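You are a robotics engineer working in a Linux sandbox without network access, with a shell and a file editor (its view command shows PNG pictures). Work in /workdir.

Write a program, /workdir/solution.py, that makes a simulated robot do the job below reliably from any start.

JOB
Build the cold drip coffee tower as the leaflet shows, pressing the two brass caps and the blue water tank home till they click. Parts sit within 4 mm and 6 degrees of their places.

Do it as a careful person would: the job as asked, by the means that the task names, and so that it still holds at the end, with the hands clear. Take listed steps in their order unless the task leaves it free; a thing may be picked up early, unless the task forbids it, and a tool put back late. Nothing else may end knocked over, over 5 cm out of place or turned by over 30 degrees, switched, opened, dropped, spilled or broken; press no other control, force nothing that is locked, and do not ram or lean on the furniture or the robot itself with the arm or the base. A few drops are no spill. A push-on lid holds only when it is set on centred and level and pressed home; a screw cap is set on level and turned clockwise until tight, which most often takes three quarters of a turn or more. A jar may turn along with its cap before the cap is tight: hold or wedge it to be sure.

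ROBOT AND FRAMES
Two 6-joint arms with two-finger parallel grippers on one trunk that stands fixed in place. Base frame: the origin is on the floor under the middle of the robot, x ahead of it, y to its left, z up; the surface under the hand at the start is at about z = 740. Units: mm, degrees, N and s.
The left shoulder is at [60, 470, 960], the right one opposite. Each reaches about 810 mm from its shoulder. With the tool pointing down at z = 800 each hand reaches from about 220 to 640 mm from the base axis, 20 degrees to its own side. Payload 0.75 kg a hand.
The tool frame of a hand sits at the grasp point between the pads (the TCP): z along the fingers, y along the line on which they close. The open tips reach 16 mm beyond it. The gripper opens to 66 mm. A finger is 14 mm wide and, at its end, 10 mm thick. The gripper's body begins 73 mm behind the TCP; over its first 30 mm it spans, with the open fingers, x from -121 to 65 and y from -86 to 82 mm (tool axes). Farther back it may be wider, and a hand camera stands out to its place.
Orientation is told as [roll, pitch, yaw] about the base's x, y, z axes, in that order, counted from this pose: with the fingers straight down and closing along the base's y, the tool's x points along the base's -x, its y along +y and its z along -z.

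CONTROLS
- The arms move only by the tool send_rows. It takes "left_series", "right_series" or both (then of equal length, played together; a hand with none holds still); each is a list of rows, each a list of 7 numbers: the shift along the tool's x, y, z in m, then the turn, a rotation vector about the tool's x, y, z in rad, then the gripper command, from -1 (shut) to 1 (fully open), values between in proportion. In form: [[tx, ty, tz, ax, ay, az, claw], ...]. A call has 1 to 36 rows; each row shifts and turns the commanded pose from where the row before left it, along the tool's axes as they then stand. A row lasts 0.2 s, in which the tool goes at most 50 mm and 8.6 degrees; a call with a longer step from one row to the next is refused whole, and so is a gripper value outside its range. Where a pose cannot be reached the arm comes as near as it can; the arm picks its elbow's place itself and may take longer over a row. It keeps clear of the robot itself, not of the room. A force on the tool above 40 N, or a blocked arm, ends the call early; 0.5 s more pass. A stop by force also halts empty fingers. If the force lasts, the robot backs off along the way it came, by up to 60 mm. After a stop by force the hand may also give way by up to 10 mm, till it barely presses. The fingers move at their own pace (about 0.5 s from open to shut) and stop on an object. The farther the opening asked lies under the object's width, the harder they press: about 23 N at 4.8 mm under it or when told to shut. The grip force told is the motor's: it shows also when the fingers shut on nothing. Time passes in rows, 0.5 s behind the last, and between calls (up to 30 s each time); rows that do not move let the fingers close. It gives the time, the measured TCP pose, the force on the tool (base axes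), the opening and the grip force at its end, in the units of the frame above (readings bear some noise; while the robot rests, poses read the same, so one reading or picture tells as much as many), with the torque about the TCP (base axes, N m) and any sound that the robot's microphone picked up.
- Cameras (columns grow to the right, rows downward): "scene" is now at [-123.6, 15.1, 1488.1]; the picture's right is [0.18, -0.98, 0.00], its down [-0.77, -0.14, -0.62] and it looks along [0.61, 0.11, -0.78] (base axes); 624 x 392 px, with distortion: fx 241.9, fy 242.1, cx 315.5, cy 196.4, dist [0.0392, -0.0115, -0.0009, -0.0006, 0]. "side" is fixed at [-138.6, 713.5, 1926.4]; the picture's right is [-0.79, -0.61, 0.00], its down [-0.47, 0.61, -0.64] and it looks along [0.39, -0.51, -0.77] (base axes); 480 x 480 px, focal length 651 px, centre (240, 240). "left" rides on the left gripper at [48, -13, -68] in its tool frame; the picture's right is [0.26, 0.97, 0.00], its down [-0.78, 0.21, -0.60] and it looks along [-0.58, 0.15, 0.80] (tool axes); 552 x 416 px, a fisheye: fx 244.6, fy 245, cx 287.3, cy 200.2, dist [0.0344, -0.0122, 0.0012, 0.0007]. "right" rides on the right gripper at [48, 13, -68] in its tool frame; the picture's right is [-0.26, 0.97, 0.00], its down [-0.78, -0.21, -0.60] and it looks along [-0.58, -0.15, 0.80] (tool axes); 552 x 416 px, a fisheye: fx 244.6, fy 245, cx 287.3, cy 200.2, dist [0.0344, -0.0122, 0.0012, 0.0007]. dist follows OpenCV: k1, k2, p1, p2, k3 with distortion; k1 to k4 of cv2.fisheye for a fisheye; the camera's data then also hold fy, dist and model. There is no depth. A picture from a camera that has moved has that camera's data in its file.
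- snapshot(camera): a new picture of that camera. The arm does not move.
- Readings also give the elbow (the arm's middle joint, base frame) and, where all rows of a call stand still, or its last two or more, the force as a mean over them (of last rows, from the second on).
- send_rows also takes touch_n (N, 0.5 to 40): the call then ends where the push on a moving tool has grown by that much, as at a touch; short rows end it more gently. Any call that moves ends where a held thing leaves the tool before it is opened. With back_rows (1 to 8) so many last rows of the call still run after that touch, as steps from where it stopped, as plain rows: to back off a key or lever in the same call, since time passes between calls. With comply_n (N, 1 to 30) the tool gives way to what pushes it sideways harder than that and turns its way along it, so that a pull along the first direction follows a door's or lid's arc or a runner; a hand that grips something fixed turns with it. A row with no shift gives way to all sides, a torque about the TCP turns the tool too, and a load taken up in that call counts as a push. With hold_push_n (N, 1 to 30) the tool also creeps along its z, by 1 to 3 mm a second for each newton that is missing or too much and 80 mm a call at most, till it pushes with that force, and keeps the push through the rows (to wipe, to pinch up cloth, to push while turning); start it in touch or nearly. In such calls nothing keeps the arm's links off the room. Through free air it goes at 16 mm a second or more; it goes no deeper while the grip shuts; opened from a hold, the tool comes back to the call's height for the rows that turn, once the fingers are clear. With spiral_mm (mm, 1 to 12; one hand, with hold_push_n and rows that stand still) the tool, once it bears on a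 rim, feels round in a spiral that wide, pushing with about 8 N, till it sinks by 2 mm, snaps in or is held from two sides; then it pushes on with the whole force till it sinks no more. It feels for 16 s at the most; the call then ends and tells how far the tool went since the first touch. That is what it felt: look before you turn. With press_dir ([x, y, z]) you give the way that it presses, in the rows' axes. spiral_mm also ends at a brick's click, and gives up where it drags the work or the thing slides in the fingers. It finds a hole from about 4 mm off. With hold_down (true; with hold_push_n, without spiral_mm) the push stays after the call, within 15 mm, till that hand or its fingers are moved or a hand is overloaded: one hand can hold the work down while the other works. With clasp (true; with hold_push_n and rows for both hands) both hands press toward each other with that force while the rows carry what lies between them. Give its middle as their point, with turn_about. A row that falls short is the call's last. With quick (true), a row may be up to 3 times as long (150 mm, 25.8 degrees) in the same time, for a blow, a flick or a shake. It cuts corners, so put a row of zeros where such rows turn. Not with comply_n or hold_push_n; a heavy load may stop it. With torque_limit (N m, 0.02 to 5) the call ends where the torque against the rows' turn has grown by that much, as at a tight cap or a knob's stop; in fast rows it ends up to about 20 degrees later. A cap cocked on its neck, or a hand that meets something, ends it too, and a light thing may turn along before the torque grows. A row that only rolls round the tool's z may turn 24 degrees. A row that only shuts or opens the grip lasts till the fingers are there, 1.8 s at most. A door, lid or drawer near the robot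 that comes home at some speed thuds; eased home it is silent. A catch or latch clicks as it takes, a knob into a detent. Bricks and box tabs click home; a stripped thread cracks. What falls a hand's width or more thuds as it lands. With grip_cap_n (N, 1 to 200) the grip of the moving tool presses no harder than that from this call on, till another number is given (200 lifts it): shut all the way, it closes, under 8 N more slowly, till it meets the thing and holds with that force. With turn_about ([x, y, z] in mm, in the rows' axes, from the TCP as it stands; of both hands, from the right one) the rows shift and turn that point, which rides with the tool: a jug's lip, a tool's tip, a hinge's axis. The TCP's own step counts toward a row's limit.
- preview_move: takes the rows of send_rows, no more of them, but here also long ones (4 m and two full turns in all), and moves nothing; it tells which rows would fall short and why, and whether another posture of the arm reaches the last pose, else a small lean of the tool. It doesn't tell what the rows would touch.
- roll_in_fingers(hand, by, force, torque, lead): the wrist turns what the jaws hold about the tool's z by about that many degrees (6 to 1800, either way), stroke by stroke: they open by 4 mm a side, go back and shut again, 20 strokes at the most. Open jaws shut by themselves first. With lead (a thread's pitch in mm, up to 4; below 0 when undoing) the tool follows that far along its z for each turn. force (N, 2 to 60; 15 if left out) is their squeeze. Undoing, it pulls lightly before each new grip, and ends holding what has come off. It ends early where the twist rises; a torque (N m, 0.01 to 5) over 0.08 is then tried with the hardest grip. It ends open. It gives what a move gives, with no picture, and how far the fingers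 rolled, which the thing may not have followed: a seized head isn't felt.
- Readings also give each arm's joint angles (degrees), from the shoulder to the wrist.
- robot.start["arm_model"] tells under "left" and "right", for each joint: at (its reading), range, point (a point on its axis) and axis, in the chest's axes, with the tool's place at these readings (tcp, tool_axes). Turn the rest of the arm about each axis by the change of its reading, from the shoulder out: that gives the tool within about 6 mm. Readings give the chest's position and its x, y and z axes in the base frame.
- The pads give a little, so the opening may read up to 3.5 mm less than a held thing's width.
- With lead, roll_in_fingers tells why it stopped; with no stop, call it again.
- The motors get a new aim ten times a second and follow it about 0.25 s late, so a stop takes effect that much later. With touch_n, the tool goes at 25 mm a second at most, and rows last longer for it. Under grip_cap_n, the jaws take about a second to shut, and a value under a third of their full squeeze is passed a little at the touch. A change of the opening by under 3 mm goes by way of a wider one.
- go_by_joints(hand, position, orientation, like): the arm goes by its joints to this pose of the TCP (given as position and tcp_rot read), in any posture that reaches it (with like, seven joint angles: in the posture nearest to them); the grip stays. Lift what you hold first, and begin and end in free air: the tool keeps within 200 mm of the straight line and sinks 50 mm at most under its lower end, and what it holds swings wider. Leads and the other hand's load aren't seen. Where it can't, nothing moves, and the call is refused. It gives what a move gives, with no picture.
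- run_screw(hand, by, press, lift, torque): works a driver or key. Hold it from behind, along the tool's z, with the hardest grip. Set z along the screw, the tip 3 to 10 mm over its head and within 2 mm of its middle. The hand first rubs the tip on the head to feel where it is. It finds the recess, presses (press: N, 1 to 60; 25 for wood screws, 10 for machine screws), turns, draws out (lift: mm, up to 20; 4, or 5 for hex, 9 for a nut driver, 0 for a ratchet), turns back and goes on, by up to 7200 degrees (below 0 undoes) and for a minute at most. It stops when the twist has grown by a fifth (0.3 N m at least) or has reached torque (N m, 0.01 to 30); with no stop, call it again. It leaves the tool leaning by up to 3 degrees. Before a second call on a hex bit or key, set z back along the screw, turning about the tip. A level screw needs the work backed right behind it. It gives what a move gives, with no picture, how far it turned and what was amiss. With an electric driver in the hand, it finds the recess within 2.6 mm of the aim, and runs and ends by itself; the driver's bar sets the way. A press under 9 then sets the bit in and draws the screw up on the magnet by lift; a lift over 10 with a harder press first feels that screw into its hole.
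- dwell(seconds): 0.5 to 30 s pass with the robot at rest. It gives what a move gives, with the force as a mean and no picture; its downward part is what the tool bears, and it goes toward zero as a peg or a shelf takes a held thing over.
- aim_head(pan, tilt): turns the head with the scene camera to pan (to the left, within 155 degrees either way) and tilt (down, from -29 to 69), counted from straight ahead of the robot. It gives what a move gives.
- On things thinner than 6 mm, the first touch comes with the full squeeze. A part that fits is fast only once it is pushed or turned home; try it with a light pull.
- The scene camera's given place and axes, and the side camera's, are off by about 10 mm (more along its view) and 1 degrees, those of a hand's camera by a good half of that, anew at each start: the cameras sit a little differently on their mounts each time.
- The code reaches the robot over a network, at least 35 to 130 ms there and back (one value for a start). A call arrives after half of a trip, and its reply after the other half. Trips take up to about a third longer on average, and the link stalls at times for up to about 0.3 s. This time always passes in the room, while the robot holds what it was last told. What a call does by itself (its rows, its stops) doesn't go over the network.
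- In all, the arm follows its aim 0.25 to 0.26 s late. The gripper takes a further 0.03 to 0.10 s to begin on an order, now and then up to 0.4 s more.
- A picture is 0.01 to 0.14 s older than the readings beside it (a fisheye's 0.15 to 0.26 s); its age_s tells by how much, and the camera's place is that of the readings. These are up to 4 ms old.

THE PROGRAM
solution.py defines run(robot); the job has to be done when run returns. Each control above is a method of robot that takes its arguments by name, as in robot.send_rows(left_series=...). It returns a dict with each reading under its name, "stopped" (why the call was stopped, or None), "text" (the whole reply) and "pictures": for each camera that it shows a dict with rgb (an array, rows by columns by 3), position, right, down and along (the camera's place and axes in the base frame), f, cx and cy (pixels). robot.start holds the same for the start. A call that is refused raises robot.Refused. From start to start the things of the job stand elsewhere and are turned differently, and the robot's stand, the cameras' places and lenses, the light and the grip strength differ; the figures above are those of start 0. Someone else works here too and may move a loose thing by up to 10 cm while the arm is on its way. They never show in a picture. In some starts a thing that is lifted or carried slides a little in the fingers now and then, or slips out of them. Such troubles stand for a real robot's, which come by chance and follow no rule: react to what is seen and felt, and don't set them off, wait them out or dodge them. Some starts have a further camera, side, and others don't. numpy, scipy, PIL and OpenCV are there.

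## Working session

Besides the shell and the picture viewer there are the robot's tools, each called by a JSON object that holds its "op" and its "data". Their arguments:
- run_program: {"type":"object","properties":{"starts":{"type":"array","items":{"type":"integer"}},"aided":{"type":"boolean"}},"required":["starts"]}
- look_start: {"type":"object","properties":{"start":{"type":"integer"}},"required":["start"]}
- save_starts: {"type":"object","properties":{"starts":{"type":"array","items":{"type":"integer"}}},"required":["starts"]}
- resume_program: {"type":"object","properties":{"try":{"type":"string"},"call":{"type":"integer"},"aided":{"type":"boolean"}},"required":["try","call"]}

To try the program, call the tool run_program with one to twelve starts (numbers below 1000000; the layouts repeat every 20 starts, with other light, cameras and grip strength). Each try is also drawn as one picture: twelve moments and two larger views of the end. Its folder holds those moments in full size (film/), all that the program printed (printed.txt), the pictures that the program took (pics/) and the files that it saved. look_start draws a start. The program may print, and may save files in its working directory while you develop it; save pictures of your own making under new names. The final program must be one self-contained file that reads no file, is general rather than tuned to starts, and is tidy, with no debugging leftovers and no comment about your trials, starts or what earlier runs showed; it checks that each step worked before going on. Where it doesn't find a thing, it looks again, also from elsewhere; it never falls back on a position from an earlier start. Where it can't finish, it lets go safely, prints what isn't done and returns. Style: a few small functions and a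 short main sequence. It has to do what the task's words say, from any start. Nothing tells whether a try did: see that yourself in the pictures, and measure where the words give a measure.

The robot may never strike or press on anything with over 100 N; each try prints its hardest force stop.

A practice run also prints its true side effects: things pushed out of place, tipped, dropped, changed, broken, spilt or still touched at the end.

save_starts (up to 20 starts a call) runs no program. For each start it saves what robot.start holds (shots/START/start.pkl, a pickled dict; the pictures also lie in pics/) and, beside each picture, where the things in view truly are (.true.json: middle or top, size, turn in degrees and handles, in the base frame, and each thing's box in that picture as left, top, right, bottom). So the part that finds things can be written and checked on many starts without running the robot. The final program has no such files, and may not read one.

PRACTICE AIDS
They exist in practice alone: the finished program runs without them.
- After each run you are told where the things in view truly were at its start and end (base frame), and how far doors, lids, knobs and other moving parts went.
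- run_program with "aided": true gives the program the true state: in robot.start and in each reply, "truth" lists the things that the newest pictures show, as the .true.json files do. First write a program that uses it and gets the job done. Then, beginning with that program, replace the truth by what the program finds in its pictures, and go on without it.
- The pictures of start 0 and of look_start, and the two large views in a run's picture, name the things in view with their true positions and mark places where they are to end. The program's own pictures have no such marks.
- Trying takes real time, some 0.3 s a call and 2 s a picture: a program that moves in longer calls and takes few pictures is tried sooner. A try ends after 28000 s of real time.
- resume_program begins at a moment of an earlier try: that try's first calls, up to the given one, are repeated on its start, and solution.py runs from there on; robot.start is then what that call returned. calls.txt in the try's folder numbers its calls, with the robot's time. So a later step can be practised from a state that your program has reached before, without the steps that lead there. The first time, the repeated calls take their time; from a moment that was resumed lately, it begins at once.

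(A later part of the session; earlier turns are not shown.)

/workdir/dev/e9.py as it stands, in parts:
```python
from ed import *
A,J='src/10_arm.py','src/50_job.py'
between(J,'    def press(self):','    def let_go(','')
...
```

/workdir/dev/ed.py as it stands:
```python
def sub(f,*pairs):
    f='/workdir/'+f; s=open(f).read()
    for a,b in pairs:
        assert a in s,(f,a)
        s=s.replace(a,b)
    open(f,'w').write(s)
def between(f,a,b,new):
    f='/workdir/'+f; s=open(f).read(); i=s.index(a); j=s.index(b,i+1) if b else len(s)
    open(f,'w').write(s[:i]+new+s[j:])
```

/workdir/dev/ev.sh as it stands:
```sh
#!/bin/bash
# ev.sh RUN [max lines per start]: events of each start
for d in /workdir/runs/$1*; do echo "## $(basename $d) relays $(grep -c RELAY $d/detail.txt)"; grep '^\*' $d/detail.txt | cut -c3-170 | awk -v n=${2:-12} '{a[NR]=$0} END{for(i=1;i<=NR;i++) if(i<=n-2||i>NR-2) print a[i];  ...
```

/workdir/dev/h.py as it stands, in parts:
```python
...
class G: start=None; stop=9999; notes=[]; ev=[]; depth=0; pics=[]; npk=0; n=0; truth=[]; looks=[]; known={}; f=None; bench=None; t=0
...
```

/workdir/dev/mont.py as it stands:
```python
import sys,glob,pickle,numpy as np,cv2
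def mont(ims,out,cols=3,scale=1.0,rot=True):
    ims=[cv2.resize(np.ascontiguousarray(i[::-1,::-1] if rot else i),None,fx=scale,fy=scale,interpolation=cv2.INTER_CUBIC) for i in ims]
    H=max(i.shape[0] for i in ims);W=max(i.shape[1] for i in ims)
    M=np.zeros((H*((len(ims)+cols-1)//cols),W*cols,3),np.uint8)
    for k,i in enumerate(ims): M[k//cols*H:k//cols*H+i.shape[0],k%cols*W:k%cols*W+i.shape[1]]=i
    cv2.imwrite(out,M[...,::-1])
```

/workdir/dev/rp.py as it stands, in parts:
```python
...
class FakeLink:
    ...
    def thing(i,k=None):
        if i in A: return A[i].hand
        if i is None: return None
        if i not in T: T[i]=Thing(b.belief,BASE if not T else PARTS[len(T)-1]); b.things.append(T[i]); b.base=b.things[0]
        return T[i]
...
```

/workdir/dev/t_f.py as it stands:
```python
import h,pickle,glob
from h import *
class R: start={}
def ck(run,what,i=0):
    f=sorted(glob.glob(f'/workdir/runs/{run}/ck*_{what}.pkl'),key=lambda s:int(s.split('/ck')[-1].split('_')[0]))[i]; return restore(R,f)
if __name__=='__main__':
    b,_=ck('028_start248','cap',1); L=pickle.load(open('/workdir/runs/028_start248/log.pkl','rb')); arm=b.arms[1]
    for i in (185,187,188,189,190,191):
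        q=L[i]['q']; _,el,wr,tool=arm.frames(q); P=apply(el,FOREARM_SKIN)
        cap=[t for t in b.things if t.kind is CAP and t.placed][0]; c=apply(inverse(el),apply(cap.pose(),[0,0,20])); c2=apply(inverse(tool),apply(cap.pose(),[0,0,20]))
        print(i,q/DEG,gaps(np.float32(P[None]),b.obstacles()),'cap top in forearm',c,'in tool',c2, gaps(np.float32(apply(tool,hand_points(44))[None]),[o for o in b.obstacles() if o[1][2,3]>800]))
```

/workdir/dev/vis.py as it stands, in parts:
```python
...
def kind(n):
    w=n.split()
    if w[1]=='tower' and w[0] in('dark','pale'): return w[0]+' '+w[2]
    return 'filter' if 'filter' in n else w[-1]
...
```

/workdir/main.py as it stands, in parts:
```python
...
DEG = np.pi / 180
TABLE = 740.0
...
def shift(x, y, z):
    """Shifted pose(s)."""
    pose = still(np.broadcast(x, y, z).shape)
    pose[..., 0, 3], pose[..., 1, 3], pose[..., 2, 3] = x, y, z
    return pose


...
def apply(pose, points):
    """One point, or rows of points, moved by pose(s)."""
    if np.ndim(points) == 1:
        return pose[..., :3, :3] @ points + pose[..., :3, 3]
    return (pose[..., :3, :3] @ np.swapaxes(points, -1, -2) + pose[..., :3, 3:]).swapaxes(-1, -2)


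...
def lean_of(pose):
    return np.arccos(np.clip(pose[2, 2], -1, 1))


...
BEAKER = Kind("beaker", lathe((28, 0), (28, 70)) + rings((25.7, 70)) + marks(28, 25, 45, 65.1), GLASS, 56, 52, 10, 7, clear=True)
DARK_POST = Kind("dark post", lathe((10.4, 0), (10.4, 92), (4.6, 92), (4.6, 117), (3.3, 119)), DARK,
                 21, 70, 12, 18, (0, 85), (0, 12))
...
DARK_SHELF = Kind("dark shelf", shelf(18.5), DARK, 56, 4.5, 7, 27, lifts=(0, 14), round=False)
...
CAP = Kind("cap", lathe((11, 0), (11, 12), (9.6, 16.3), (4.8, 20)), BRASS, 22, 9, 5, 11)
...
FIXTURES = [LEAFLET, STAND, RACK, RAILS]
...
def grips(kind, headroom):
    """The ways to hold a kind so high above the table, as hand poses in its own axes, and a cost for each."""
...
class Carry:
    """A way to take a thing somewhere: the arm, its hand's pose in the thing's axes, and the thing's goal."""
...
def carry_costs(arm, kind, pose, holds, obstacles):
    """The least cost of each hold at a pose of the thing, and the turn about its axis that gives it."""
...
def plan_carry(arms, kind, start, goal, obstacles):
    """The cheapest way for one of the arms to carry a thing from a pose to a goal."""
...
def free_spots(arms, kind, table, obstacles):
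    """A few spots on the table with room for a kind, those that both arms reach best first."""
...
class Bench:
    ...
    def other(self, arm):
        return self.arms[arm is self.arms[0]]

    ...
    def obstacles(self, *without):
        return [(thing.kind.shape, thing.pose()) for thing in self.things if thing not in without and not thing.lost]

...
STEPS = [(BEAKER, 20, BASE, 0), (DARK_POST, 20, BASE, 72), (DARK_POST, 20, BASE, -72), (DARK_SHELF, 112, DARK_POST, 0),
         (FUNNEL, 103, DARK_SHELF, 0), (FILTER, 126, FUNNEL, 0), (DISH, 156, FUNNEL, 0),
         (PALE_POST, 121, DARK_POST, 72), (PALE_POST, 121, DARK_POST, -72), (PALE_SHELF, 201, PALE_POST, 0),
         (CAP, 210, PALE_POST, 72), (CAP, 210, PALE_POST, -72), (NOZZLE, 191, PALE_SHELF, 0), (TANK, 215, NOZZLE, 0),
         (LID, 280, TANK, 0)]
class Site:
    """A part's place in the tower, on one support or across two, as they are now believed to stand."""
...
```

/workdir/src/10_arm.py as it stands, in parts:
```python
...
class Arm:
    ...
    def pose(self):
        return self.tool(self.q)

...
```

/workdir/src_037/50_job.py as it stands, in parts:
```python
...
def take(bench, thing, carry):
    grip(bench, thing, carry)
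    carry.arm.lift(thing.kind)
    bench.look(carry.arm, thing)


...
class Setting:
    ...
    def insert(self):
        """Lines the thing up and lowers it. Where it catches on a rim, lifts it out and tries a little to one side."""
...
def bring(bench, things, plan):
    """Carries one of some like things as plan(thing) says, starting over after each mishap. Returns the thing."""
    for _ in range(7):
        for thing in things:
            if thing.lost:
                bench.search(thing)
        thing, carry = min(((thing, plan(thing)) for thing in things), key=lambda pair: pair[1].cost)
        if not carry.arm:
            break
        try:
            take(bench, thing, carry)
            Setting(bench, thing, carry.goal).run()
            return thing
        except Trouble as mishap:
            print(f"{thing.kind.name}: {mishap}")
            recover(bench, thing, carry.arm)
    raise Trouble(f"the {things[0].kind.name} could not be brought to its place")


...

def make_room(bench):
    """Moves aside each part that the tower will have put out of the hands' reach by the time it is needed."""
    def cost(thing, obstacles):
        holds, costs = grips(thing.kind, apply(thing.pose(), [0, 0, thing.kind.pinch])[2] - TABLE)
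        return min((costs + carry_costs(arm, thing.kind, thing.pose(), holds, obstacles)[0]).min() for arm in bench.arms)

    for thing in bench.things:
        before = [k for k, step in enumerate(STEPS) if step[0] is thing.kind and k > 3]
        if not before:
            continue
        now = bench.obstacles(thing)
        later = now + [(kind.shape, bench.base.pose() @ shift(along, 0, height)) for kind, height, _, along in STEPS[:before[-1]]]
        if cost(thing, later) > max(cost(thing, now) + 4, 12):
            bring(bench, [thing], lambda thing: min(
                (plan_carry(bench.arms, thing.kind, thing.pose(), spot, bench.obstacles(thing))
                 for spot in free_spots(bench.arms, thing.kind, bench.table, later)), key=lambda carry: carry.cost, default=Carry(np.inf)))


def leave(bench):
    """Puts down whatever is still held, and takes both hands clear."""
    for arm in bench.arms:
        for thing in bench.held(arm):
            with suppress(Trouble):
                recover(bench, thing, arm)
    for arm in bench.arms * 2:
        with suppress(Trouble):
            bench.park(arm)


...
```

```bash
cd /workdir/dev; export OPENBLAS_NUM_THREADS=1; cat lk.py | head -30; python3 - <<'EOF'
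from t_f import *
b,_=ck('037_start258','cap',1)
caps=[t for t in b.things if t.kind is CAP and not t.placed]; t=caps[0]
site=Site(b,*STEPS[11]); print([s.pose()[:3,3] for s in site.supports], t.pose()[:3,3])
for o in b.things:
    if not o.placed: print(o.kind.name,o.pose()[:3,3],apply(o.pose(),o.kind.middle),lean_of(o.pose())/DEG)
def cost(thing, obstacles):
    holds, costs = grips(thing.kind, apply(thing.pose(), [0, 0, thing.kind.pinch])[2] - TABLE)
    return [(costs + carry_costs(arm, thing.kind, thing.pose(), holds, obstacles)[0]).min() for arm in b.arms]
print(cost(t,b.obstacles(t)))
for o in b.things:
    if not o.placed and o is not t: print(o.kind.name,cost(t,b.obstacles(t,o)),cost(o,b.obstacles(o)))
EOF
```

```text
"logged looks of a run"
import sys,pickle,json,glob; sys.path[:0]=['/workdir/dev','/workdir']
import main
from main import *
from mont import mont
np.set_printoptions(precision=1,suppress=True,linewidth=200)
KINDS={k.name:k for k in [BASE]+PARTS}
def rdir(r): return sorted(glob.glob(f'/workdir/runs/{r}*'))[-1]
def looks(r):
    LL=pickle.load(open(rdir(r)+'/log.pkl','rb'))
    for i,L in enumerate(LL): L['i']=i
    return LL
@lru_cache(6)
def pack(r,k): return pickle.load(open(f'{rdir(r)}/shots{k}.pkl','rb'))
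def data(r,L):
    i=L if isinstance(L,int) else L['i']; d=pack(r,i//100)[i%100]; return dict(d,rgb=cv2.imdecode(d['jpg'],1)[...,::-1].copy())
def draw(r,L,scale=1,only=None,gam=.8,crop=None,marks=True):
    d=data(r,L); pic=Picture(d); back=inverse(L['cam']); im=cv2.resize((255*(d['rgb']/255)**gam).astype(np.uint8),None,fx=scale,fy=scale,interpolation=cv2.INTER_CUBIC)
    for i,(k,p,s,held,placed,lost) in enumerate(L['things']):
        if not marks or lost or (only is not None and k not in only and i!=L['focus']) or norm((back@p)[:3,3])>500: continue
        sc=[(fingers(L['opening']),back@L['hand'])]+[(KINDS[t[0]].shape,back@t[1]) for j,t in enumerate(L['things']) if j!=i and not t[5] and not KINDS[t[0]].clear]
        P,_=visible_outline(pic,KINDS[k].shape,back@p,sc)
        for u,v in pairs(pic.project(apply(back@p,P)))[::2]: cv2.circle(im,(int(round((u+.5)*scale-.5)),int(round((v+.5)*scale-.5))),0 if scale<2 else 1,(0,255,0) if i==L['focus'] else (255,0,0),-1)
    if crop:
        k,p=L['things'][L['focus']][:2]; c=(pairs(pic.project(apply(back@p,[KINDS[k].middle])))[0]*scale).astype(int); w=int(crop*scale)
        im=np.pad(im,((w,w),(w,w),(0,0)))[max(c[1],0):max(c[1],0)+2*w,max(c[0],0):max(c[0],0)+2*w]
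    return im
if __name__=='__main__':
    r=sys.argv[1]; LL=looks(r); o=dict(a.split('=') for a in sys.argv[2:] if '=' in a); ids=[int(a) for a in sys.argv[2:] if '=' not in a]
    mont([draw(r,LL[i],float(o.get('s',1)),crop=int(o.get('c',0)),marks=int(o.get('m',1))) for i in ids],'/workdir/v/a.png',int(o.get('cols',3)))
[array([519.4, -55.3, 861. ])] [ 286.4 -369.6  740. ]
leaflet [ 643.9 -388.5  740. ] [ 723.8 -390.   870. ] 0.0
rails [ 538.6 -391.8  740. ] [ 538.6 -391.8  747. ] 0.0
stand [ 405.2 -331.9  740. ] [ 405.2 -331.9  751.2] 0.0
rack [640.9 116.4 740. ] [640.9 116.4 746. ] 0.0
lid [554.9  85.  739.3] [554.9  85.1 752.3] 0.10021641187854305
nozzle [ 412.3 -527.2  740. ] [ 412.3 -527.2  757. ] 0.004338079852135833
cap [ 286.4 -369.6  740. ] [ 286.4 -369.6  750. ] 0.018006930999812053
tank [ 351.  -365.5  746.6] [ 327.9 -363.   774.1] 40.20181913655428
[np.float64(inf), np.float64(inf)]
leaflet [np.float64(inf), np.float64(inf)] [np.float64(inf), np.float64(5.340972862902045)]
rails [np.float64(inf), np.float64(inf)] [np.float64(inf), np.float64(4.152848627934877)]
stand [np.float64(inf), np.float64(inf)] [np.float64(inf), np.float64(4.0716982982506735)]
rack [np.float64(inf), np.float64(inf)] [np.float64(inf), np.float64(inf)]
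lid [np.float64(inf), np.float64(inf)] [np.float64(0.10685539755977722), np.float64(inf)]
nozzle [np.float64(inf), np.float64(inf)] [np.float64(inf), np.float64(0.4989733924252995)]
tank [np.float64(inf), np.float64(3.149911307072439)] [np.float64(inf), np.float64(1.1085712615176748)]
```

```bash
cd /workdir/dev; export OPENBLAS_NUM_THREADS=1; nproc; free -g | head -2; cat > /tmp/e2.py <<'EOF'
import sys; sys.path.insert(0,'/workdir/dev')
from ed import *
sub('src/50_job.py',('''        if not carry.arm:
            break
        try:
            take(''','''        if not carry.arm:
            uncover(bench, thing)
            continue
        try:
            take('''))
between('src/50_job.py','def make_room(bench):','def leave(bench):','''def grip_cost(bench, thing, obstacles):
    holds, costs = grips(thing.kind, apply(thing.pose(), [0, 0, thing.kind.pinch])[2] - TABLE)
    return min((costs + carry_costs(arm, thing.kind, thing.pose(), holds, obstacles)[0]).min() for arm in bench.arms)


def loose_parts(bench):
    return [thing for thing in bench.things if thing.kind not in FIXTURES and not thing.placed]


def foreseen(bench, thing):
    """The obstacles, with the tower as it will stand by the time a thing is needed."""
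    needed = max(k for k, step in enumerate(STEPS) if step[0] is thing.kind)
    return bench.obstacles(thing) + [(kind.shape, bench.base.pose() @ shift(along, 0, height)) for kind, height, _, along in STEPS[:needed]]


def move_aside(bench, thing):
    def plan(thing):
        carries = [plan_carry(bench.arms, thing.kind, thing.pose(), spot, bench.obstacles(thing))
                   for spot in free_spots(bench.arms, thing.kind, bench.table, foreseen(bench, thing))]
        return min(carries, key=lambda carry: carry.cost, default=Carry(np.inf))

    bring(bench, [thing], plan)


def uncover(bench, thing):
    """Moves aside the loose part that keeps the hands from a thing. If there is none, the thing must be sought anew."""
    near = [other for other in loose_parts(bench) if other is not thing and norm((other.pose() - thing.pose())[:3, 3]) < 200]
    costs = [grip_cost(bench, thing, bench.obstacles(thing, other)) + grip_cost(bench, other, bench.obstacles(other)) for other in near]
    if np.isfinite(costs).any() and grip_cost(bench, thing, bench.obstacles(thing)) > min(costs):
        move_aside(bench, near[np.argmin(costs)])
    else:
        thing.lost = True


def make_room(bench):
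    """Moves aside each part that the tower will have put out of the hands' reach by the time it is needed."""
    for thing in loose_parts(bench):
        if (thing.kind not in (BEAKER, DARK_POST, DARK_SHELF)
                and grip_cost(bench, thing, foreseen(bench, thing)) > max(grip_cost(bench, thing, bench.obstacles(thing)) + 4, 12)):
            move_aside(bench, thing)


''')
EOF
python3 /tmp/e2.py; cd ..; python3 build.py; cat dev/s_h.py; cat > solution.py <<'EOF'
import sys; sys.path[:0]=['/workdir/dev','/workdir']
from h import run,G
G.stop=1400
EOF
```

```text
2
               total        used        free      shared  buff/cache   available
Mem:               3           0           3           0           0           3
import sys; sys.path[:0]=['/workdir/dev','/workdir']
from h import run,G
```

{"op": "run_program", "data": {"starts": [278,280,284,286,281,285,289,290,291,294], "aided": true}}

```text
start 278: the program ran to its end; ended at 1096 s after 578 calls; force stops 0; side effects: none; picture: runs/040_start278/film.png
truly, at the start (base frame, mm): coffee tower base middle [446.0, -71.0, 759.0], turned 14.0 degrees; dark tower post middle [642.0, 202.0, 811.0], turned -94.0 degrees; pale tower post middle [634.0, 86.0, 802.0], turned -94.0 degrees; dark tower post middle [638.0, 144.0, 811.0], turned -94.0 degrees; pale tower post middle [629.0, 29.0, 802.0], turned -94.0 degrees; dark tower shelf middle [490.0, -395.0, 758.0], turned -87.0 degrees; pale tower shelf middle [580.0, -390.0, 758.0], turned -87.0 degrees; small glass beaker middle [422.0, 350.0, 775.0], turned -96.0 degrees; amber coffee funnel middle [410.0, 77.0, 770.0], turned -83.0 degrees; steel filter disc middle [347.0, 298.0, 754.0], turned -8.0 degrees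; white drip dish middle [653.0, 299.0, 748.0], turned -124.0 degrees; brass drip nozzle middle [411.0, -528.0, 757.0], turned 18.0 degrees; wooden tank lid middle [550.0, 86.0, 753.0], turned 95.0 degrees; brass post cap middle [284.0, -371.0, 750.0], turned 105.0 degrees; brass post cap middle [321.0, -276.0, 750.0], turned -6.0 degrees; blue water tank middle [326.0, -364.0, 773.0], turned 93.0 degrees
truly, at the end (base frame, mm): coffee tower base middle [446.0, -71.0, 759.0], turned 14.0 degrees; dark tower post middle [376.0, -88.0, 819.0], turned -90.0 degrees; pale tower post middle [376.0, -89.0, 911.0], turned -113.0 degrees; dark tower post middle [516.0, -53.0, 819.0], turned -128.0 degrees; pale tower post middle [516.0, -53.0, 911.0], turned -112.0 degrees; dark tower shelf middle [447.0, -71.0, 856.0], turned -166.0 degrees; pale tower shelf middle [446.0, -71.0, 945.0], turned -166.0 degrees; small glass beaker middle [447.0, -71.0, 795.0], turned 157.0 degrees; amber coffee funnel middle [447.0, -70.0, 873.0], turned -96.0 degrees; steel filter disc middle [446.0, -70.0, 880.0], turned -138.0 degrees; white drip dish middle [446.0, -71.0, 904.0], turned -161.0 degrees; brass drip nozzle middle [446.0, -71.0, 948.0], turned 158.0 degrees; wooden tank lid middle [445.0, -71.0, 1033.0], turned 38.0 degrees; brass post cap middle [516.0, -53.0, 960.0], turned 11.0 degrees; brass post cap middle [376.0, -89.0, 960.0], turned 2.0 degrees; blue water tank middle [446.0, -71.0, 991.0], turned -38.0 degrees

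start 280: the program ran to its end; ended at 1108 s after 600 calls; force stops 0; side effects: none; picture: runs/040_start280/film.png
truly, at the start (base frame, mm): coffee tower base middle [426.0, -60.0, 759.0], turned -90.0 degrees; dark tower post middle [630.0, 231.0, 811.0], turned -80.0 degrees; pale tower post middle [650.0, 117.0, 802.0], turned -80.0 degrees; dark tower post middle [640.0, 174.0, 811.0], turned -80.0 degrees; pale tower post middle [660.0, 60.0, 802.0], turned -80.0 degrees; dark tower shelf middle [504.0, -349.0, 758.0], turned -90.0 degrees; pale tower shelf middle [594.0, -349.0, 758.0], turned -90.0 degrees; small glass beaker middle [313.0, -185.0, 775.0], turned 157.0 degrees; amber coffee funnel middle [355.0, 420.0, 770.0], turned -51.0 degrees; steel filter disc middle [348.0, 276.0, 754.0], turned -102.0 degrees; white drip dish middle [535.0, 8.0, 748.0], turned 24.0 degrees; brass drip nozzle middle [358.0, -313.0, 753.0], turned 148.0 degrees; wooden tank lid middle [553.0, 127.0, 753.0], turned -175.0 degrees; brass post cap middle [310.0, -64.0, 750.0], turned -24.0 degrees; brass post cap middle [596.0, -111.0, 750.0], turned 174.0 degrees; blue water tank middle [272.0, -365.0, 768.0], turned -112.0 degrees
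truly, at the end (base frame, mm): coffee tower base middle [426.0, -60.0, 759.0], turned -90.0 degrees; dark tower post middle [426.0, -132.0, 819.0], turned -128.0 degrees; pale tower post middle [426.0, -132.0, 911.0], turned -116.0 degrees; dark tower post middle [426.0, 12.0, 819.0], turned -91.0 degrees; pale tower post middle [426.0, 12.0, 911.0], turned -171.0 degrees; dark tower shelf middle [427.0, -60.0, 856.0], turned -90.0 degrees; pale tower shelf middle [426.0, -59.0, 945.0], turned -90.0 degrees; small glass beaker middle [426.0, -59.0, 795.0], turned 160.0 degrees; amber coffee funnel middle [426.0, -61.0, 873.0], turned -178.0 degrees; steel filter disc middle [425.0, -61.0, 880.0], turned 154.0 degrees; white drip dish middle [426.0, -61.0, 904.0], turned 59.0 degrees; brass drip nozzle middle [425.0, -59.0, 948.0], turned 82.0 degrees; wooden tank lid middle [425.0, -59.0, 1033.0], turned 146.0 degrees; brass post cap middle [426.0, -132.0, 960.0], turned -156.0 degrees; brass post cap middle [426.0, 12.0, 960.0], turned -160.0 degrees; blue water tank middle [425.0, -59.0, 991.0], turned 177.0 degrees

start 284: the program ran to its end; ended at 1178 s after 634 calls; force stops 0; side effects: none; picture: runs/040_start284/film.png
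truly, at the start (base frame, mm): coffee tower base middle [452.0, -145.0, 759.0], turned -23.0 degrees; dark tower post middle [622.0, 316.0, 811.0], turned -92.0 degrees; pale tower post middle [619.0, 200.0, 802.0], turned -92.0 degrees; dark tower post middle [621.0, 258.0, 811.0], turned -92.0 degrees; pale tower post middle [617.0, 142.0, 802.0], turned -92.0 degrees; dark tower shelf middle [498.0, -365.0, 758.0], turned -97.0 degrees; pale tower shelf middle [588.0, -376.0, 758.0], turned -97.0 degrees; small glass beaker middle [355.0, 316.0, 775.0], turned -78.0 degrees; amber coffee funnel middle [440.0, 261.0, 770.0], turned -170.0 degrees; steel filter disc middle [483.0, 65.0, 754.0], turned 10.0 degrees; white drip dish middle [634.0, -44.0, 748.0], turned 25.0 degrees; brass drip nozzle middle [305.0, -307.0, 757.0], turned -115.0 degrees; wooden tank lid middle [421.0, 159.0, 753.0], turned -180.0 degrees; brass post cap middle [307.0, -373.0, 750.0], turned 45.0 degrees; brass post cap middle [333.0, -13.0, 750.0], turned -130.0 degrees; blue water tank middle [284.0, -468.0, 768.0], turned 107.0 degrees
truly, at the end (base frame, mm): coffee tower base middle [452.0, -145.0, 759.0], turned -23.0 degrees; dark tower post middle [386.0, -116.0, 819.0], turned -117.0 degrees; pale tower post middle [385.0, -117.0, 911.0], turned -110.0 degrees; dark tower post middle [518.0, -173.0, 819.0], turned -123.0 degrees; pale tower post middle [519.0, -173.0, 911.0], turned -152.0 degrees; dark tower shelf middle [452.0, -144.0, 856.0], turned 157.0 degrees; pale tower shelf middle [452.0, -144.0, 945.0], turned 157.0 degrees; small glass beaker middle [451.0, -145.0, 795.0], turned 159.0 degrees; amber coffee funnel middle [452.0, -144.0, 873.0], turned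 59.0 degrees; steel filter disc middle [453.0, -145.0, 880.0], turned -3.0 degrees; white drip dish middle [453.0, -144.0, 904.0], turned 64.0 degrees; brass drip nozzle middle [452.0, -143.0, 948.0], turned -83.0 degrees; wooden tank lid middle [452.0, -143.0, 1033.0], turned 161.0 degrees; brass post cap middle [519.0, -173.0, 960.0], turned 109.0 degrees; brass post cap middle [385.0, -117.0, 960.0], turned -144.0 degrees; blue water tank middle [452.0, -143.0, 991.0], turned 109.0 degrees

start 286: the program ran to its end; ended at 1220 s after 741 calls; force stops 0; side effects: none; picture: runs/040_start286/film.png
truly, at the start (base frame, mm): coffee tower base middle [428.0, -21.0, 759.0], turned -85.0 degrees; dark tower post middle [483.0, 314.0, 811.0], turned -89.0 degrees; pale tower post middle [485.0, 198.0, 802.0], turned -89.0 degrees; dark tower post middle [484.0, 256.0, 811.0], turned -89.0 degrees; pale tower post middle [486.0, 140.0, 802.0], turned -89.0 degrees; dark tower shelf middle [489.0, -367.0, 758.0], turned -96.0 degrees; pale tower shelf middle [578.0, -375.0, 758.0], turned -96.0 degrees; small glass beaker middle [579.0, 43.0, 775.0], turned 31.0 degrees; amber coffee funnel middle [386.0, 157.0, 770.0], turned 57.0 degrees; steel filter disc middle [335.0, 409.0, 754.0], turned 61.0 degrees; white drip dish middle [636.0, 233.0, 748.0], turned 168.0 degrees; brass drip nozzle middle [304.0, -86.0, 757.0], turned 102.0 degrees; wooden tank lid middle [468.0, 443.0, 753.0], turned -12.0 degrees; brass post cap middle [323.0, 79.0, 750.0], turned -162.0 degrees; brass post cap middle [401.0, -430.0, 750.0], turned -22.0 degrees; blue water tank middle [284.0, -369.0, 768.0], turned -33.0 degrees
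truly, at the end (base frame, mm): coffee tower base middle [428.0, -21.0, 759.0], turned -85.0 degrees; dark tower post middle [422.0, 51.0, 819.0], turned -82.0 degrees; pale tower post middle [422.0, 51.0, 911.0], turned -83.0 degrees; dark tower post middle [434.0, -93.0, 819.0], turned -74.0 degrees; pale tower post middle [434.0, -93.0, 911.0], turned -44.0 degrees; dark tower shelf middle [428.0, -22.0, 856.0], turned -85.0 degrees; pale tower shelf middle [429.0, -22.0, 945.0], turned -85.0 degrees; small glass beaker middle [427.0, -21.0, 795.0], turned 29.0 degrees; amber coffee funnel middle [428.0, -23.0, 873.0], turned 46.0 degrees; steel filter disc middle [428.0, -23.0, 880.0], turned -52.0 degrees; white drip dish middle [428.0, -24.0, 904.0], turned 158.0 degrees; brass drip nozzle middle [429.0, -22.0, 948.0], turned 90.0 degrees; wooden tank lid middle [429.0, -24.0, 1033.0], turned -137.0 degrees; brass post cap middle [422.0, 51.0, 960.0], turned -129.0 degrees; brass post cap middle [434.0, -93.0, 960.0], turned 22.0 degrees; blue water tank middle [429.0, -22.0, 991.0], turned 138.0 degrees

start 281: the program ran to its end; ended at 1062 s after 611 calls; force stops 0; side effects: none; picture: runs/040_start281/film.png
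truly, at the start (base frame, mm): coffee tower base middle [369.0, 48.0, 759.0], turned -89.0 degrees; dark tower post middle [684.0, 285.0, 811.0], turned -115.0 degrees; pale tower post middle [635.0, 179.0, 802.0], turned -115.0 degrees; dark tower post middle [660.0, 232.0, 811.0], turned -115.0 degrees; pale tower post middle [611.0, 127.0, 802.0], turned -115.0 degrees; dark tower shelf middle [472.0, -329.0, 758.0], turned -85.0 degrees; pale tower shelf middle [562.0, -321.0, 758.0], turned -85.0 degrees; small glass beaker middle [395.0, -154.0, 775.0], turned -90.0 degrees; amber coffee funnel middle [586.0, 22.0, 770.0], turned 172.0 degrees; steel filter disc middle [379.0, 245.0, 754.0], turned -4.0 degrees; white drip dish middle [314.0, -152.0, 748.0], turned -92.0 degrees; brass drip nozzle middle [502.0, -97.0, 757.0], turned 140.0 degrees; wooden tank lid middle [482.0, 254.0, 753.0], turned 80.0 degrees; brass post cap middle [530.0, 79.0, 750.0], turned 172.0 degrees; brass post cap middle [493.0, -153.0, 750.0], turned 77.0 degrees; blue water tank middle [287.0, -288.0, 776.0], turned -41.0 degrees
truly, at the end (base frame, mm): coffee tower base middle [369.0, 48.0, 759.0], turned -89.0 degrees; dark tower post middle [367.0, 120.0, 819.0], turned -162.0 degrees; pale tower post middle [368.0, 120.0, 911.0], turned -103.0 degrees; dark tower post middle [370.0, -24.0, 819.0], turned -149.0 degrees; pale tower post middle [370.0, -24.0, 911.0], turned -152.0 degrees; dark tower shelf middle [369.0, 48.0, 856.0], turned -89.0 degrees; pale tower shelf middle [369.0, 47.0, 945.0], turned -89.0 degrees; small glass beaker middle [369.0, 49.0, 795.0], turned -76.0 degrees; amber coffee funnel middle [368.0, 48.0, 873.0], turned 146.0 degrees; steel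 filter disc middle [367.0, 47.0, 880.0], turned -22.0 degrees; white drip dish middle [369.0, 48.0, 904.0], turned -80.0 degrees; brass drip nozzle middle [369.0, 47.0, 948.0], turned 155.0 degrees; wooden tank lid middle [369.0, 46.0, 1033.0], turned 52.0 degrees; brass post cap middle [368.0, 120.0, 960.0], turned 136.0 degrees; brass post cap middle [370.0, -24.0, 960.0], turned 106.0 degrees; blue water tank middle [369.0, 47.0, 991.0], turned 86.0 degrees

start 285: the program ran to its end; ended at 1154 s after 674 calls; force stops 0; side effects: none; picture: runs/040_start285/film.png
truly, at the start (base frame, mm): coffee tower base middle [481.0, -160.0, 759.0], turned 177.0 degrees; dark tower post middle [692.0, 313.0, 811.0], turned -119.0 degrees; pale tower post middle [636.0, 212.0, 802.0], turned -119.0 degrees; dark tower post middle [664.0, 263.0, 811.0], turned -119.0 degrees; pale tower post middle [608.0, 161.0, 802.0], turned -119.0 degrees; dark tower shelf middle [496.0, -399.0, 758.0], turned -79.0 degrees; pale tower shelf middle [584.0, -381.0, 758.0], turned -79.0 degrees; small glass beaker middle [642.0, 23.0, 775.0], turned -4.0 degrees; amber coffee funnel middle [384.0, 60.0, 770.0], turned 152.0 degrees; steel filter disc middle [401.0, 212.0, 754.0], turned -42.0 degrees; white drip dish middle [488.0, 74.0, 748.0], turned 22.0 degrees; brass drip nozzle middle [306.0, -277.0, 757.0], turned -122.0 degrees; wooden tank lid middle [464.0, 297.0, 753.0], turned 67.0 degrees; brass post cap middle [318.0, -137.0, 750.0], turned 56.0 degrees; brass post cap middle [412.0, -13.0, 750.0], turned 51.0 degrees; blue water tank middle [349.0, -477.0, 776.0], turned 12.0 degrees
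truly, at the end (base frame, mm): coffee tower base middle [481.0, -160.0, 759.0], turned 177.0 degrees; dark tower post middle [553.0, -163.0, 819.0], turned -137.0 degrees; pale tower post middle [409.0, -157.0, 911.0], turned 148.0 degrees; dark tower post middle [409.0, -156.0, 819.0], turned -97.0 degrees; pale tower post middle [553.0, -163.0, 911.0], turned 132.0 degrees; dark tower shelf middle [481.0, -159.0, 856.0], turned -3.0 degrees; pale tower shelf middle [480.0, -160.0, 945.0], turned -2.0 degrees; small glass beaker middle [481.0, -160.0, 795.0], turned -37.0 degrees; amber coffee funnel middle [482.0, -160.0, 873.0], turned 134.0 degrees; steel filter disc middle [482.0, -160.0, 880.0], turned -91.0 degrees; white drip dish middle [482.0, -159.0, 904.0], turned 1.0 degrees; brass drip nozzle middle [480.0, -160.0, 948.0], turned -120.0 degrees; wooden tank lid middle [479.0, -159.0, 1033.0], turned 5.0 degrees; brass post cap middle [409.0, -157.0, 960.0], turned 55.0 degrees; brass post cap middle [553.0, -163.0, 960.0], turned 32.0 degrees; blue water tank middle [480.0, -160.0, 991.0], turned 53.0 degrees

start 289: the program ran to its end; ended at 1236 s after 680 calls; force stops 0; side effects: none; picture: runs/040_start289/film.png
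truly, at the start (base frame, mm): coffee tower base middle [473.0, -77.0, 759.0], turned -179.0 degrees; dark tower post middle [384.0, 205.0, 811.0], turned -89.0 degrees; pale tower post middle [387.0, 89.0, 802.0], turned -89.0 degrees; dark tower post middle [386.0, 147.0, 811.0], turned -89.0 degrees; pale tower post middle [389.0, 31.0, 802.0], turned -89.0 degrees; dark tower shelf middle [457.0, -480.0, 758.0], turned -97.0 degrees; pale tower shelf middle [546.0, -490.0, 758.0], turned -97.0 degrees; small glass beaker middle [283.0, 196.0, 775.0], turned 116.0 degrees; amber coffee funnel middle [306.0, 54.0, 770.0], turned -128.0 degrees; steel filter disc middle [437.0, 328.0, 754.0], turned -37.0 degrees; white drip dish middle [616.0, 188.0, 748.0], turned -97.0 degrees; brass drip nozzle middle [533.0, -222.0, 757.0], turned 171.0 degrees; wooden tank lid middle [264.0, -69.0, 753.0], turned 73.0 degrees; brass post cap middle [295.0, -181.0, 750.0], turned 147.0 degrees; brass post cap middle [402.0, -335.0, 750.0], turned 92.0 degrees; blue water tank middle [428.0, -264.0, 776.0], turned -16.0 degrees
truly, at the end (base frame, mm): coffee tower base middle [473.0, -77.0, 759.0], turned -179.0 degrees; dark tower post middle [401.0, -78.0, 819.0], turned -82.0 degrees; pale tower post middle [545.0, -76.0, 911.0], turned -121.0 degrees; dark tower post middle [545.0, -76.0, 819.0], turned -3.0 degrees; pale tower post middle [402.0, -78.0, 911.0], turned -92.0 degrees; dark tower shelf middle [473.0, -77.0, 856.0], turned -180.0 degrees; pale tower shelf middle [473.0, -77.0, 945.0], turned -180.0 degrees; small glass beaker middle [474.0, -76.0, 795.0], turned -165.0 degrees; amber coffee funnel middle [472.0, -76.0, 873.0], turned -133.0 degrees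; steel filter disc middle [473.0, -77.0, 880.0], turned -156.0 degrees; white drip dish middle [472.0, -76.0, 904.0], turned -138.0 degrees; brass drip nozzle middle [472.0, -77.0, 948.0], turned -162.0 degrees; wooden tank lid middle [472.0, -77.0, 1033.0], turned 1.0 degrees; brass post cap middle [402.0, -78.0, 960.0], turned 122.0 degrees; brass post cap middle [545.0, -76.0, 960.0], turned 23.0 degrees; blue water tank middle [472.0, -77.0, 991.0], turned 6.0 degrees

start 290: the program ran to its end; ended at 914 s after 538 calls; force stops 0; side effects: none; picture: runs/040_start290/film.png
truly, at the start (base frame, mm): coffee tower base middle [384.0, -84.0, 759.0], turned 34.0 degrees; dark tower post middle [570.0, 326.0, 811.0], turned -90.0 degrees; pale tower post middle [570.0, 210.0, 802.0], turned -90.0 degrees; dark tower post middle [570.0, 268.0, 811.0], turned -90.0 degrees; pale tower post middle [570.0, 152.0, 802.0], turned -90.0 degrees; dark tower shelf middle [504.0, -358.0, 758.0], turned -89.0 degrees; pale tower shelf middle [594.0, -356.0, 758.0], turned -89.0 degrees; small glass beaker middle [379.0, 316.0, 775.0], turned 123.0 degrees; amber coffee funnel middle [365.0, 129.0, 770.0], turned -30.0 degrees; steel filter disc middle [451.0, 99.0, 754.0], turned -20.0 degrees; white drip dish middle [547.0, 81.0, 748.0], turned 88.0 degrees; brass drip nozzle middle [485.0, -225.0, 757.0], turned 165.0 degrees; wooden tank lid middle [676.0, 200.0, 753.0], turned 129.0 degrees; brass post cap middle [564.0, -11.0, 750.0], turned -91.0 degrees; brass post cap middle [350.0, -224.0, 750.0], turned 23.0 degrees; blue water tank middle [329.0, -361.0, 776.0], turned 105.0 degrees
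truly, at the end (base frame, mm): coffee tower base middle [384.0, -84.0, 759.0], turned 34.0 degrees; dark tower post middle [324.0, -124.0, 819.0], turned -108.0 degrees; pale tower post middle [324.0, -124.0, 911.0], turned -105.0 degrees; dark tower post middle [444.0, -44.0, 819.0], turned -144.0 degrees; pale tower post middle [444.0, -44.0, 911.0], turned -116.0 degrees; dark tower shelf middle [384.0, -84.0, 856.0], turned -146.0 degrees; pale tower shelf middle [384.0, -84.0, 945.0], turned -146.0 degrees; small glass beaker middle [385.0, -85.0, 795.0], turned 125.0 degrees; amber coffee funnel middle [384.0, -85.0, 873.0], turned -44.0 degrees; steel filter disc middle [384.0, -83.0, 880.0], turned -21.0 degrees; white drip dish middle [383.0, -84.0, 904.0], turned 8.0 degrees; brass drip nozzle middle [384.0, -83.0, 948.0], turned -173.0 degrees; wooden tank lid middle [384.0, -83.0, 1033.0], turned 93.0 degrees; brass post cap middle [444.0, -44.0, 960.0], turned -87.0 degrees; brass post cap middle [324.0, -124.0, 960.0], turned 103.0 degrees; blue water tank middle [384.0, -83.0, 991.0], turned 134.0 degrees

start 291: the program ran to its end; ended at 1046 s after 596 calls; force stops 0; side effects: none; picture: runs/040_start291/film.png
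truly, at the start (base frame, mm): coffee tower base middle [431.0, -59.0, 759.0], turned 176.0 degrees; dark tower post middle [666.0, 286.0, 811.0], turned -106.0 degrees; pale tower post middle [634.0, 175.0, 802.0], turned -106.0 degrees; dark tower post middle [650.0, 230.0, 811.0], turned -106.0 degrees; pale tower post middle [618.0, 119.0, 802.0], turned -106.0 degrees; dark tower shelf middle [538.0, -414.0, 758.0], turned -90.0 degrees; pale tower shelf middle [628.0, -415.0, 758.0], turned -90.0 degrees; small glass beaker middle [618.0, -138.0, 775.0], turned 136.0 degrees; amber coffee funnel middle [392.0, 388.0, 770.0], turned 91.0 degrees; steel filter disc middle [483.0, 352.0, 754.0], turned 35.0 degrees; white drip dish middle [592.0, -13.0, 748.0], turned -21.0 degrees; brass drip nozzle middle [450.0, -248.0, 757.0], turned -76.0 degrees; wooden tank lid middle [470.0, 184.0, 753.0], turned 74.0 degrees; brass post cap middle [402.0, -183.0, 750.0], turned 104.0 degrees; brass post cap middle [451.0, -169.0, 750.0], turned -67.0 degrees; blue water tank middle [628.0, -228.0, 776.0], turned -101.0 degrees
truly, at the end (base frame, mm): coffee tower base middle [431.0, -59.0, 759.0], turned 176.0 degrees; dark tower post middle [360.0, -54.0, 819.0], turned -106.0 degrees; pale tower post middle [360.0, -54.0, 911.0], turned -97.0 degrees; dark tower post middle [503.0, -64.0, 819.0], turned -110.0 degrees; pale tower post middle [503.0, -64.0, 911.0], turned -110.0 degrees; dark tower shelf middle [431.0, -59.0, 856.0], turned 176.0 degrees; pale tower shelf middle [432.0, -58.0, 945.0], turned 176.0 degrees; small glass beaker middle [431.0, -59.0, 795.0], turned -163.0 degrees; amber coffee funnel middle [432.0, -59.0, 873.0], turned 132.0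 degrees; steel filter disc middle [431.0, -60.0, 880.0], turned 43.0 degrees; white drip dish middle [433.0, -59.0, 904.0], turned -14.0 degrees; brass drip nozzle middle [432.0, -57.0, 948.0], turned -60.0 degrees; wooden tank lid middle [431.0, -58.0, 1033.0], turned 143.0 degrees; brass post cap middle [360.0, -54.0, 960.0], turned 145.0 degrees; brass post cap middle [503.0, -64.0, 960.0], turned -67.0 degrees; blue water tank middle [432.0, -57.0, 991.0], turned -71.0 degrees

start 294: the program ran to its end; ended at 1727 s after 1091 calls; force stops 0; side effects: none; picture: runs/040_start294/film.png
truly, at the start (base frame, mm): coffee tower base middle [422.0, -30.0, 759.0], turned 142.0 degrees; dark tower post middle [556.0, 327.0, 811.0], turned -90.0 degrees; pale tower post middle [556.0, 211.0, 802.0], turned -90.0 degrees; dark tower post middle [556.0, 269.0, 811.0], turned -90.0 degrees; pale tower post middle [556.0, 153.0, 802.0], turned -90.0 degrees; dark tower shelf middle [482.0, -367.0, 758.0], turned -84.0 degrees; pale tower shelf middle [572.0, -359.0, 758.0], turned -84.0 degrees; small glass beaker middle [429.0, 132.0, 775.0], turned 141.0 degrees; amber coffee funnel middle [383.0, 279.0, 770.0], turned 36.0 degrees; steel filter disc middle [484.0, 289.0, 754.0], turned 17.0 degrees; white drip dish middle [448.0, 403.0, 748.0], turned 163.0 degrees; brass drip nozzle middle [553.0, -198.0, 757.0], turned 20.0 degrees; wooden tank lid middle [650.0, 247.0, 753.0], turned 72.0 degrees; brass post cap middle [336.0, -215.0, 750.0], turned 61.0 degrees; brass post cap middle [290.0, -188.0, 750.0], turned -75.0 degrees; blue water tank middle [312.0, -373.0, 776.0], turned -23.0 degrees
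truly, at the end (base frame, mm): coffee tower base middle [422.0, -30.0, 759.0], turned 142.0 degrees; dark tower post middle [366.0, 15.0, 819.0], turned -83.0 degrees; pale tower post middle [366.0, 15.0, 911.0], turned -75.0 degrees; dark tower post middle [479.0, -74.0, 819.0], turned -83.0 degrees; pale tower post middle [479.0, -74.0, 911.0], turned -166.0 degrees; dark tower shelf middle [423.0, -30.0, 856.0], turned -39.0 degrees; pale tower shelf middle [423.0, -30.0, 945.0], turned 142.0 degrees; small glass beaker middle [424.0, -30.0, 795.0], turned 136.0 degrees; amber coffee funnel middle [422.0, -30.0, 873.0], turned -116.0 degrees; steel filter disc middle [421.0, -29.0, 880.0], turned -20.0 degrees; white drip dish middle [421.0, -31.0, 904.0], turned 65.0 degrees; brass drip nozzle middle [423.0, -29.0, 948.0], turned 40.0 degrees; wooden tank lid middle [424.0, -30.0, 1033.0], turned 33.0 degrees; brass post cap middle [366.0, 15.0, 960.0], turned 84.0 degrees; brass post cap middle [479.0, -74.0, 960.0], turned -63.0 degrees; blue water tank middle [423.0, -29.0, 991.0], turned 97.0 degrees
```

```bash
cd /workdir; cp -r src src_040; dev/ev.sh 040 12; for d in runs/040_*; do echo $(basename $d) snaps $(grep -c 'heard: .*snap' $d/detail.txt) pops $(grep -c 'pop' $d/detail.txt); done; cat runs/040_start294/printed.txt | tail -5
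```

```text
## 040_start278 relays 1
c47 found cap e[3.6 -1.1 0.] lean 0.0/0 foot 0
c56 found tank e[2.2 -1. 1.5] lean 40.0/39 foot -16
c205 MOVED filter [347. 298. 754.] -> [373. 370. 754.] tilt 0
c205 PRINT filter: it is not where it was
c226 found filter e[12.9 -2.6 0.] lean 0.0/0 foot 0
c578 END looks 234 t1095.8 wall 1128 cpu 94 mem 565
## 040_start280 relays 0
c47 found nozzle e[10.5 4.4 0.5] lean 54.9/50 foot -14
c55 found tank e[10.3 4.3 1.5] lean 88.3/90 foot -6
c600 END looks 238 t1108.1 wall 1148 cpu 93 mem 489
## 040_start281 relays 0
c382 PRINT cap: the hand has no room there
c611 END looks 239 t1062.4 wall 1143 cpu 93 mem 521
## 040_start284 relays 3
c49 found tank e[-1.9 1.5 1.6] lean 91.0/90 foot -12
c570 TEXT right hand out of reach, approached as far as the arm can: row 8 (row 8: the arm would meet the robot's body; short by 4.0 mm and 0.0 degrees)
c571 PRINT tank: the hand fell short
c634 END looks 256 t1178.0 wall 1174 cpu 91 mem 506
## 040_start285 relays 4
c674 END looks 269 t1154.5 wall 1221 cpu 99 mem 492
## 040_start286 relays 0
c48 found tank e[-3.6 1.5 1.1] lean 89.8/90 foot -12
c741 END looks 257 t1220.3 wall 1256 cpu 95 mem 453
## 040_start289 relays 0
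c48 found dark post e[-5.2 10.8 0.5] lean 0.0/0 foot 12
c57 found beaker e[-5.1 7.9 0.] lean 0.0/0 foot 0
c61 MOVED beaker [283. 196. 775.] -> [300. 266. 775.] tilt 0
c61 PRINT beaker: it is not where it was
c80 found beaker e[-5.7 8.4 0.] lean 0.0/0 foot 0
c680 END looks 265 t1236.0 wall 1245 cpu 100 mem 496
## 040_start290 relays 0
c236 MOVED pale post [570. 209. 802.] -> [571. 205. 802.] tilt 0
c236 MOVED pale post [572. 152. 802.] -> [573. 147. 802.] tilt 0
c538 END looks 219 t914.0 wall 1038 cpu 90 mem 508
## 040_start291 relays 1
c439 PRINT cap: the hand has no room there
c596 END looks 240 t1046.3 wall 1127 cpu 88 mem 498
## 040_start294 relays 0
c213 TEXT stopped in row 9 (left hand): the held thing left the tool; the commanded pose is now the measured one
c214 PRINT funnel: stopped in row 9 (left hand): the held thing left the tool; the commanded pose is now the measured one
c218 MOVED funnel [383. 279. 770.] -> [364. 323. 766.] tilt 90
c223 found funnel e[4.5 2.7 0.2] lean 89.1/90 foot -6
c581 PRINT pale shelf: the way is out of reach
c1091 END looks 311 t1727.0 wall 1675 cpu 102 mem 411
040_start278 snaps 3 pops 0
040_start280 snaps 3 pops 0
040_start281 snaps 3 pops 0
040_start284 snaps 3 pops 0
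040_start285 snaps 3 pops 0
040_start286 snaps 3 pops 0
040_start289 snaps 3 pops 0
040_start290 snaps 3 pops 0
040_start291 snaps 3 pops 0
040_start294 snaps 3 pops 0
```

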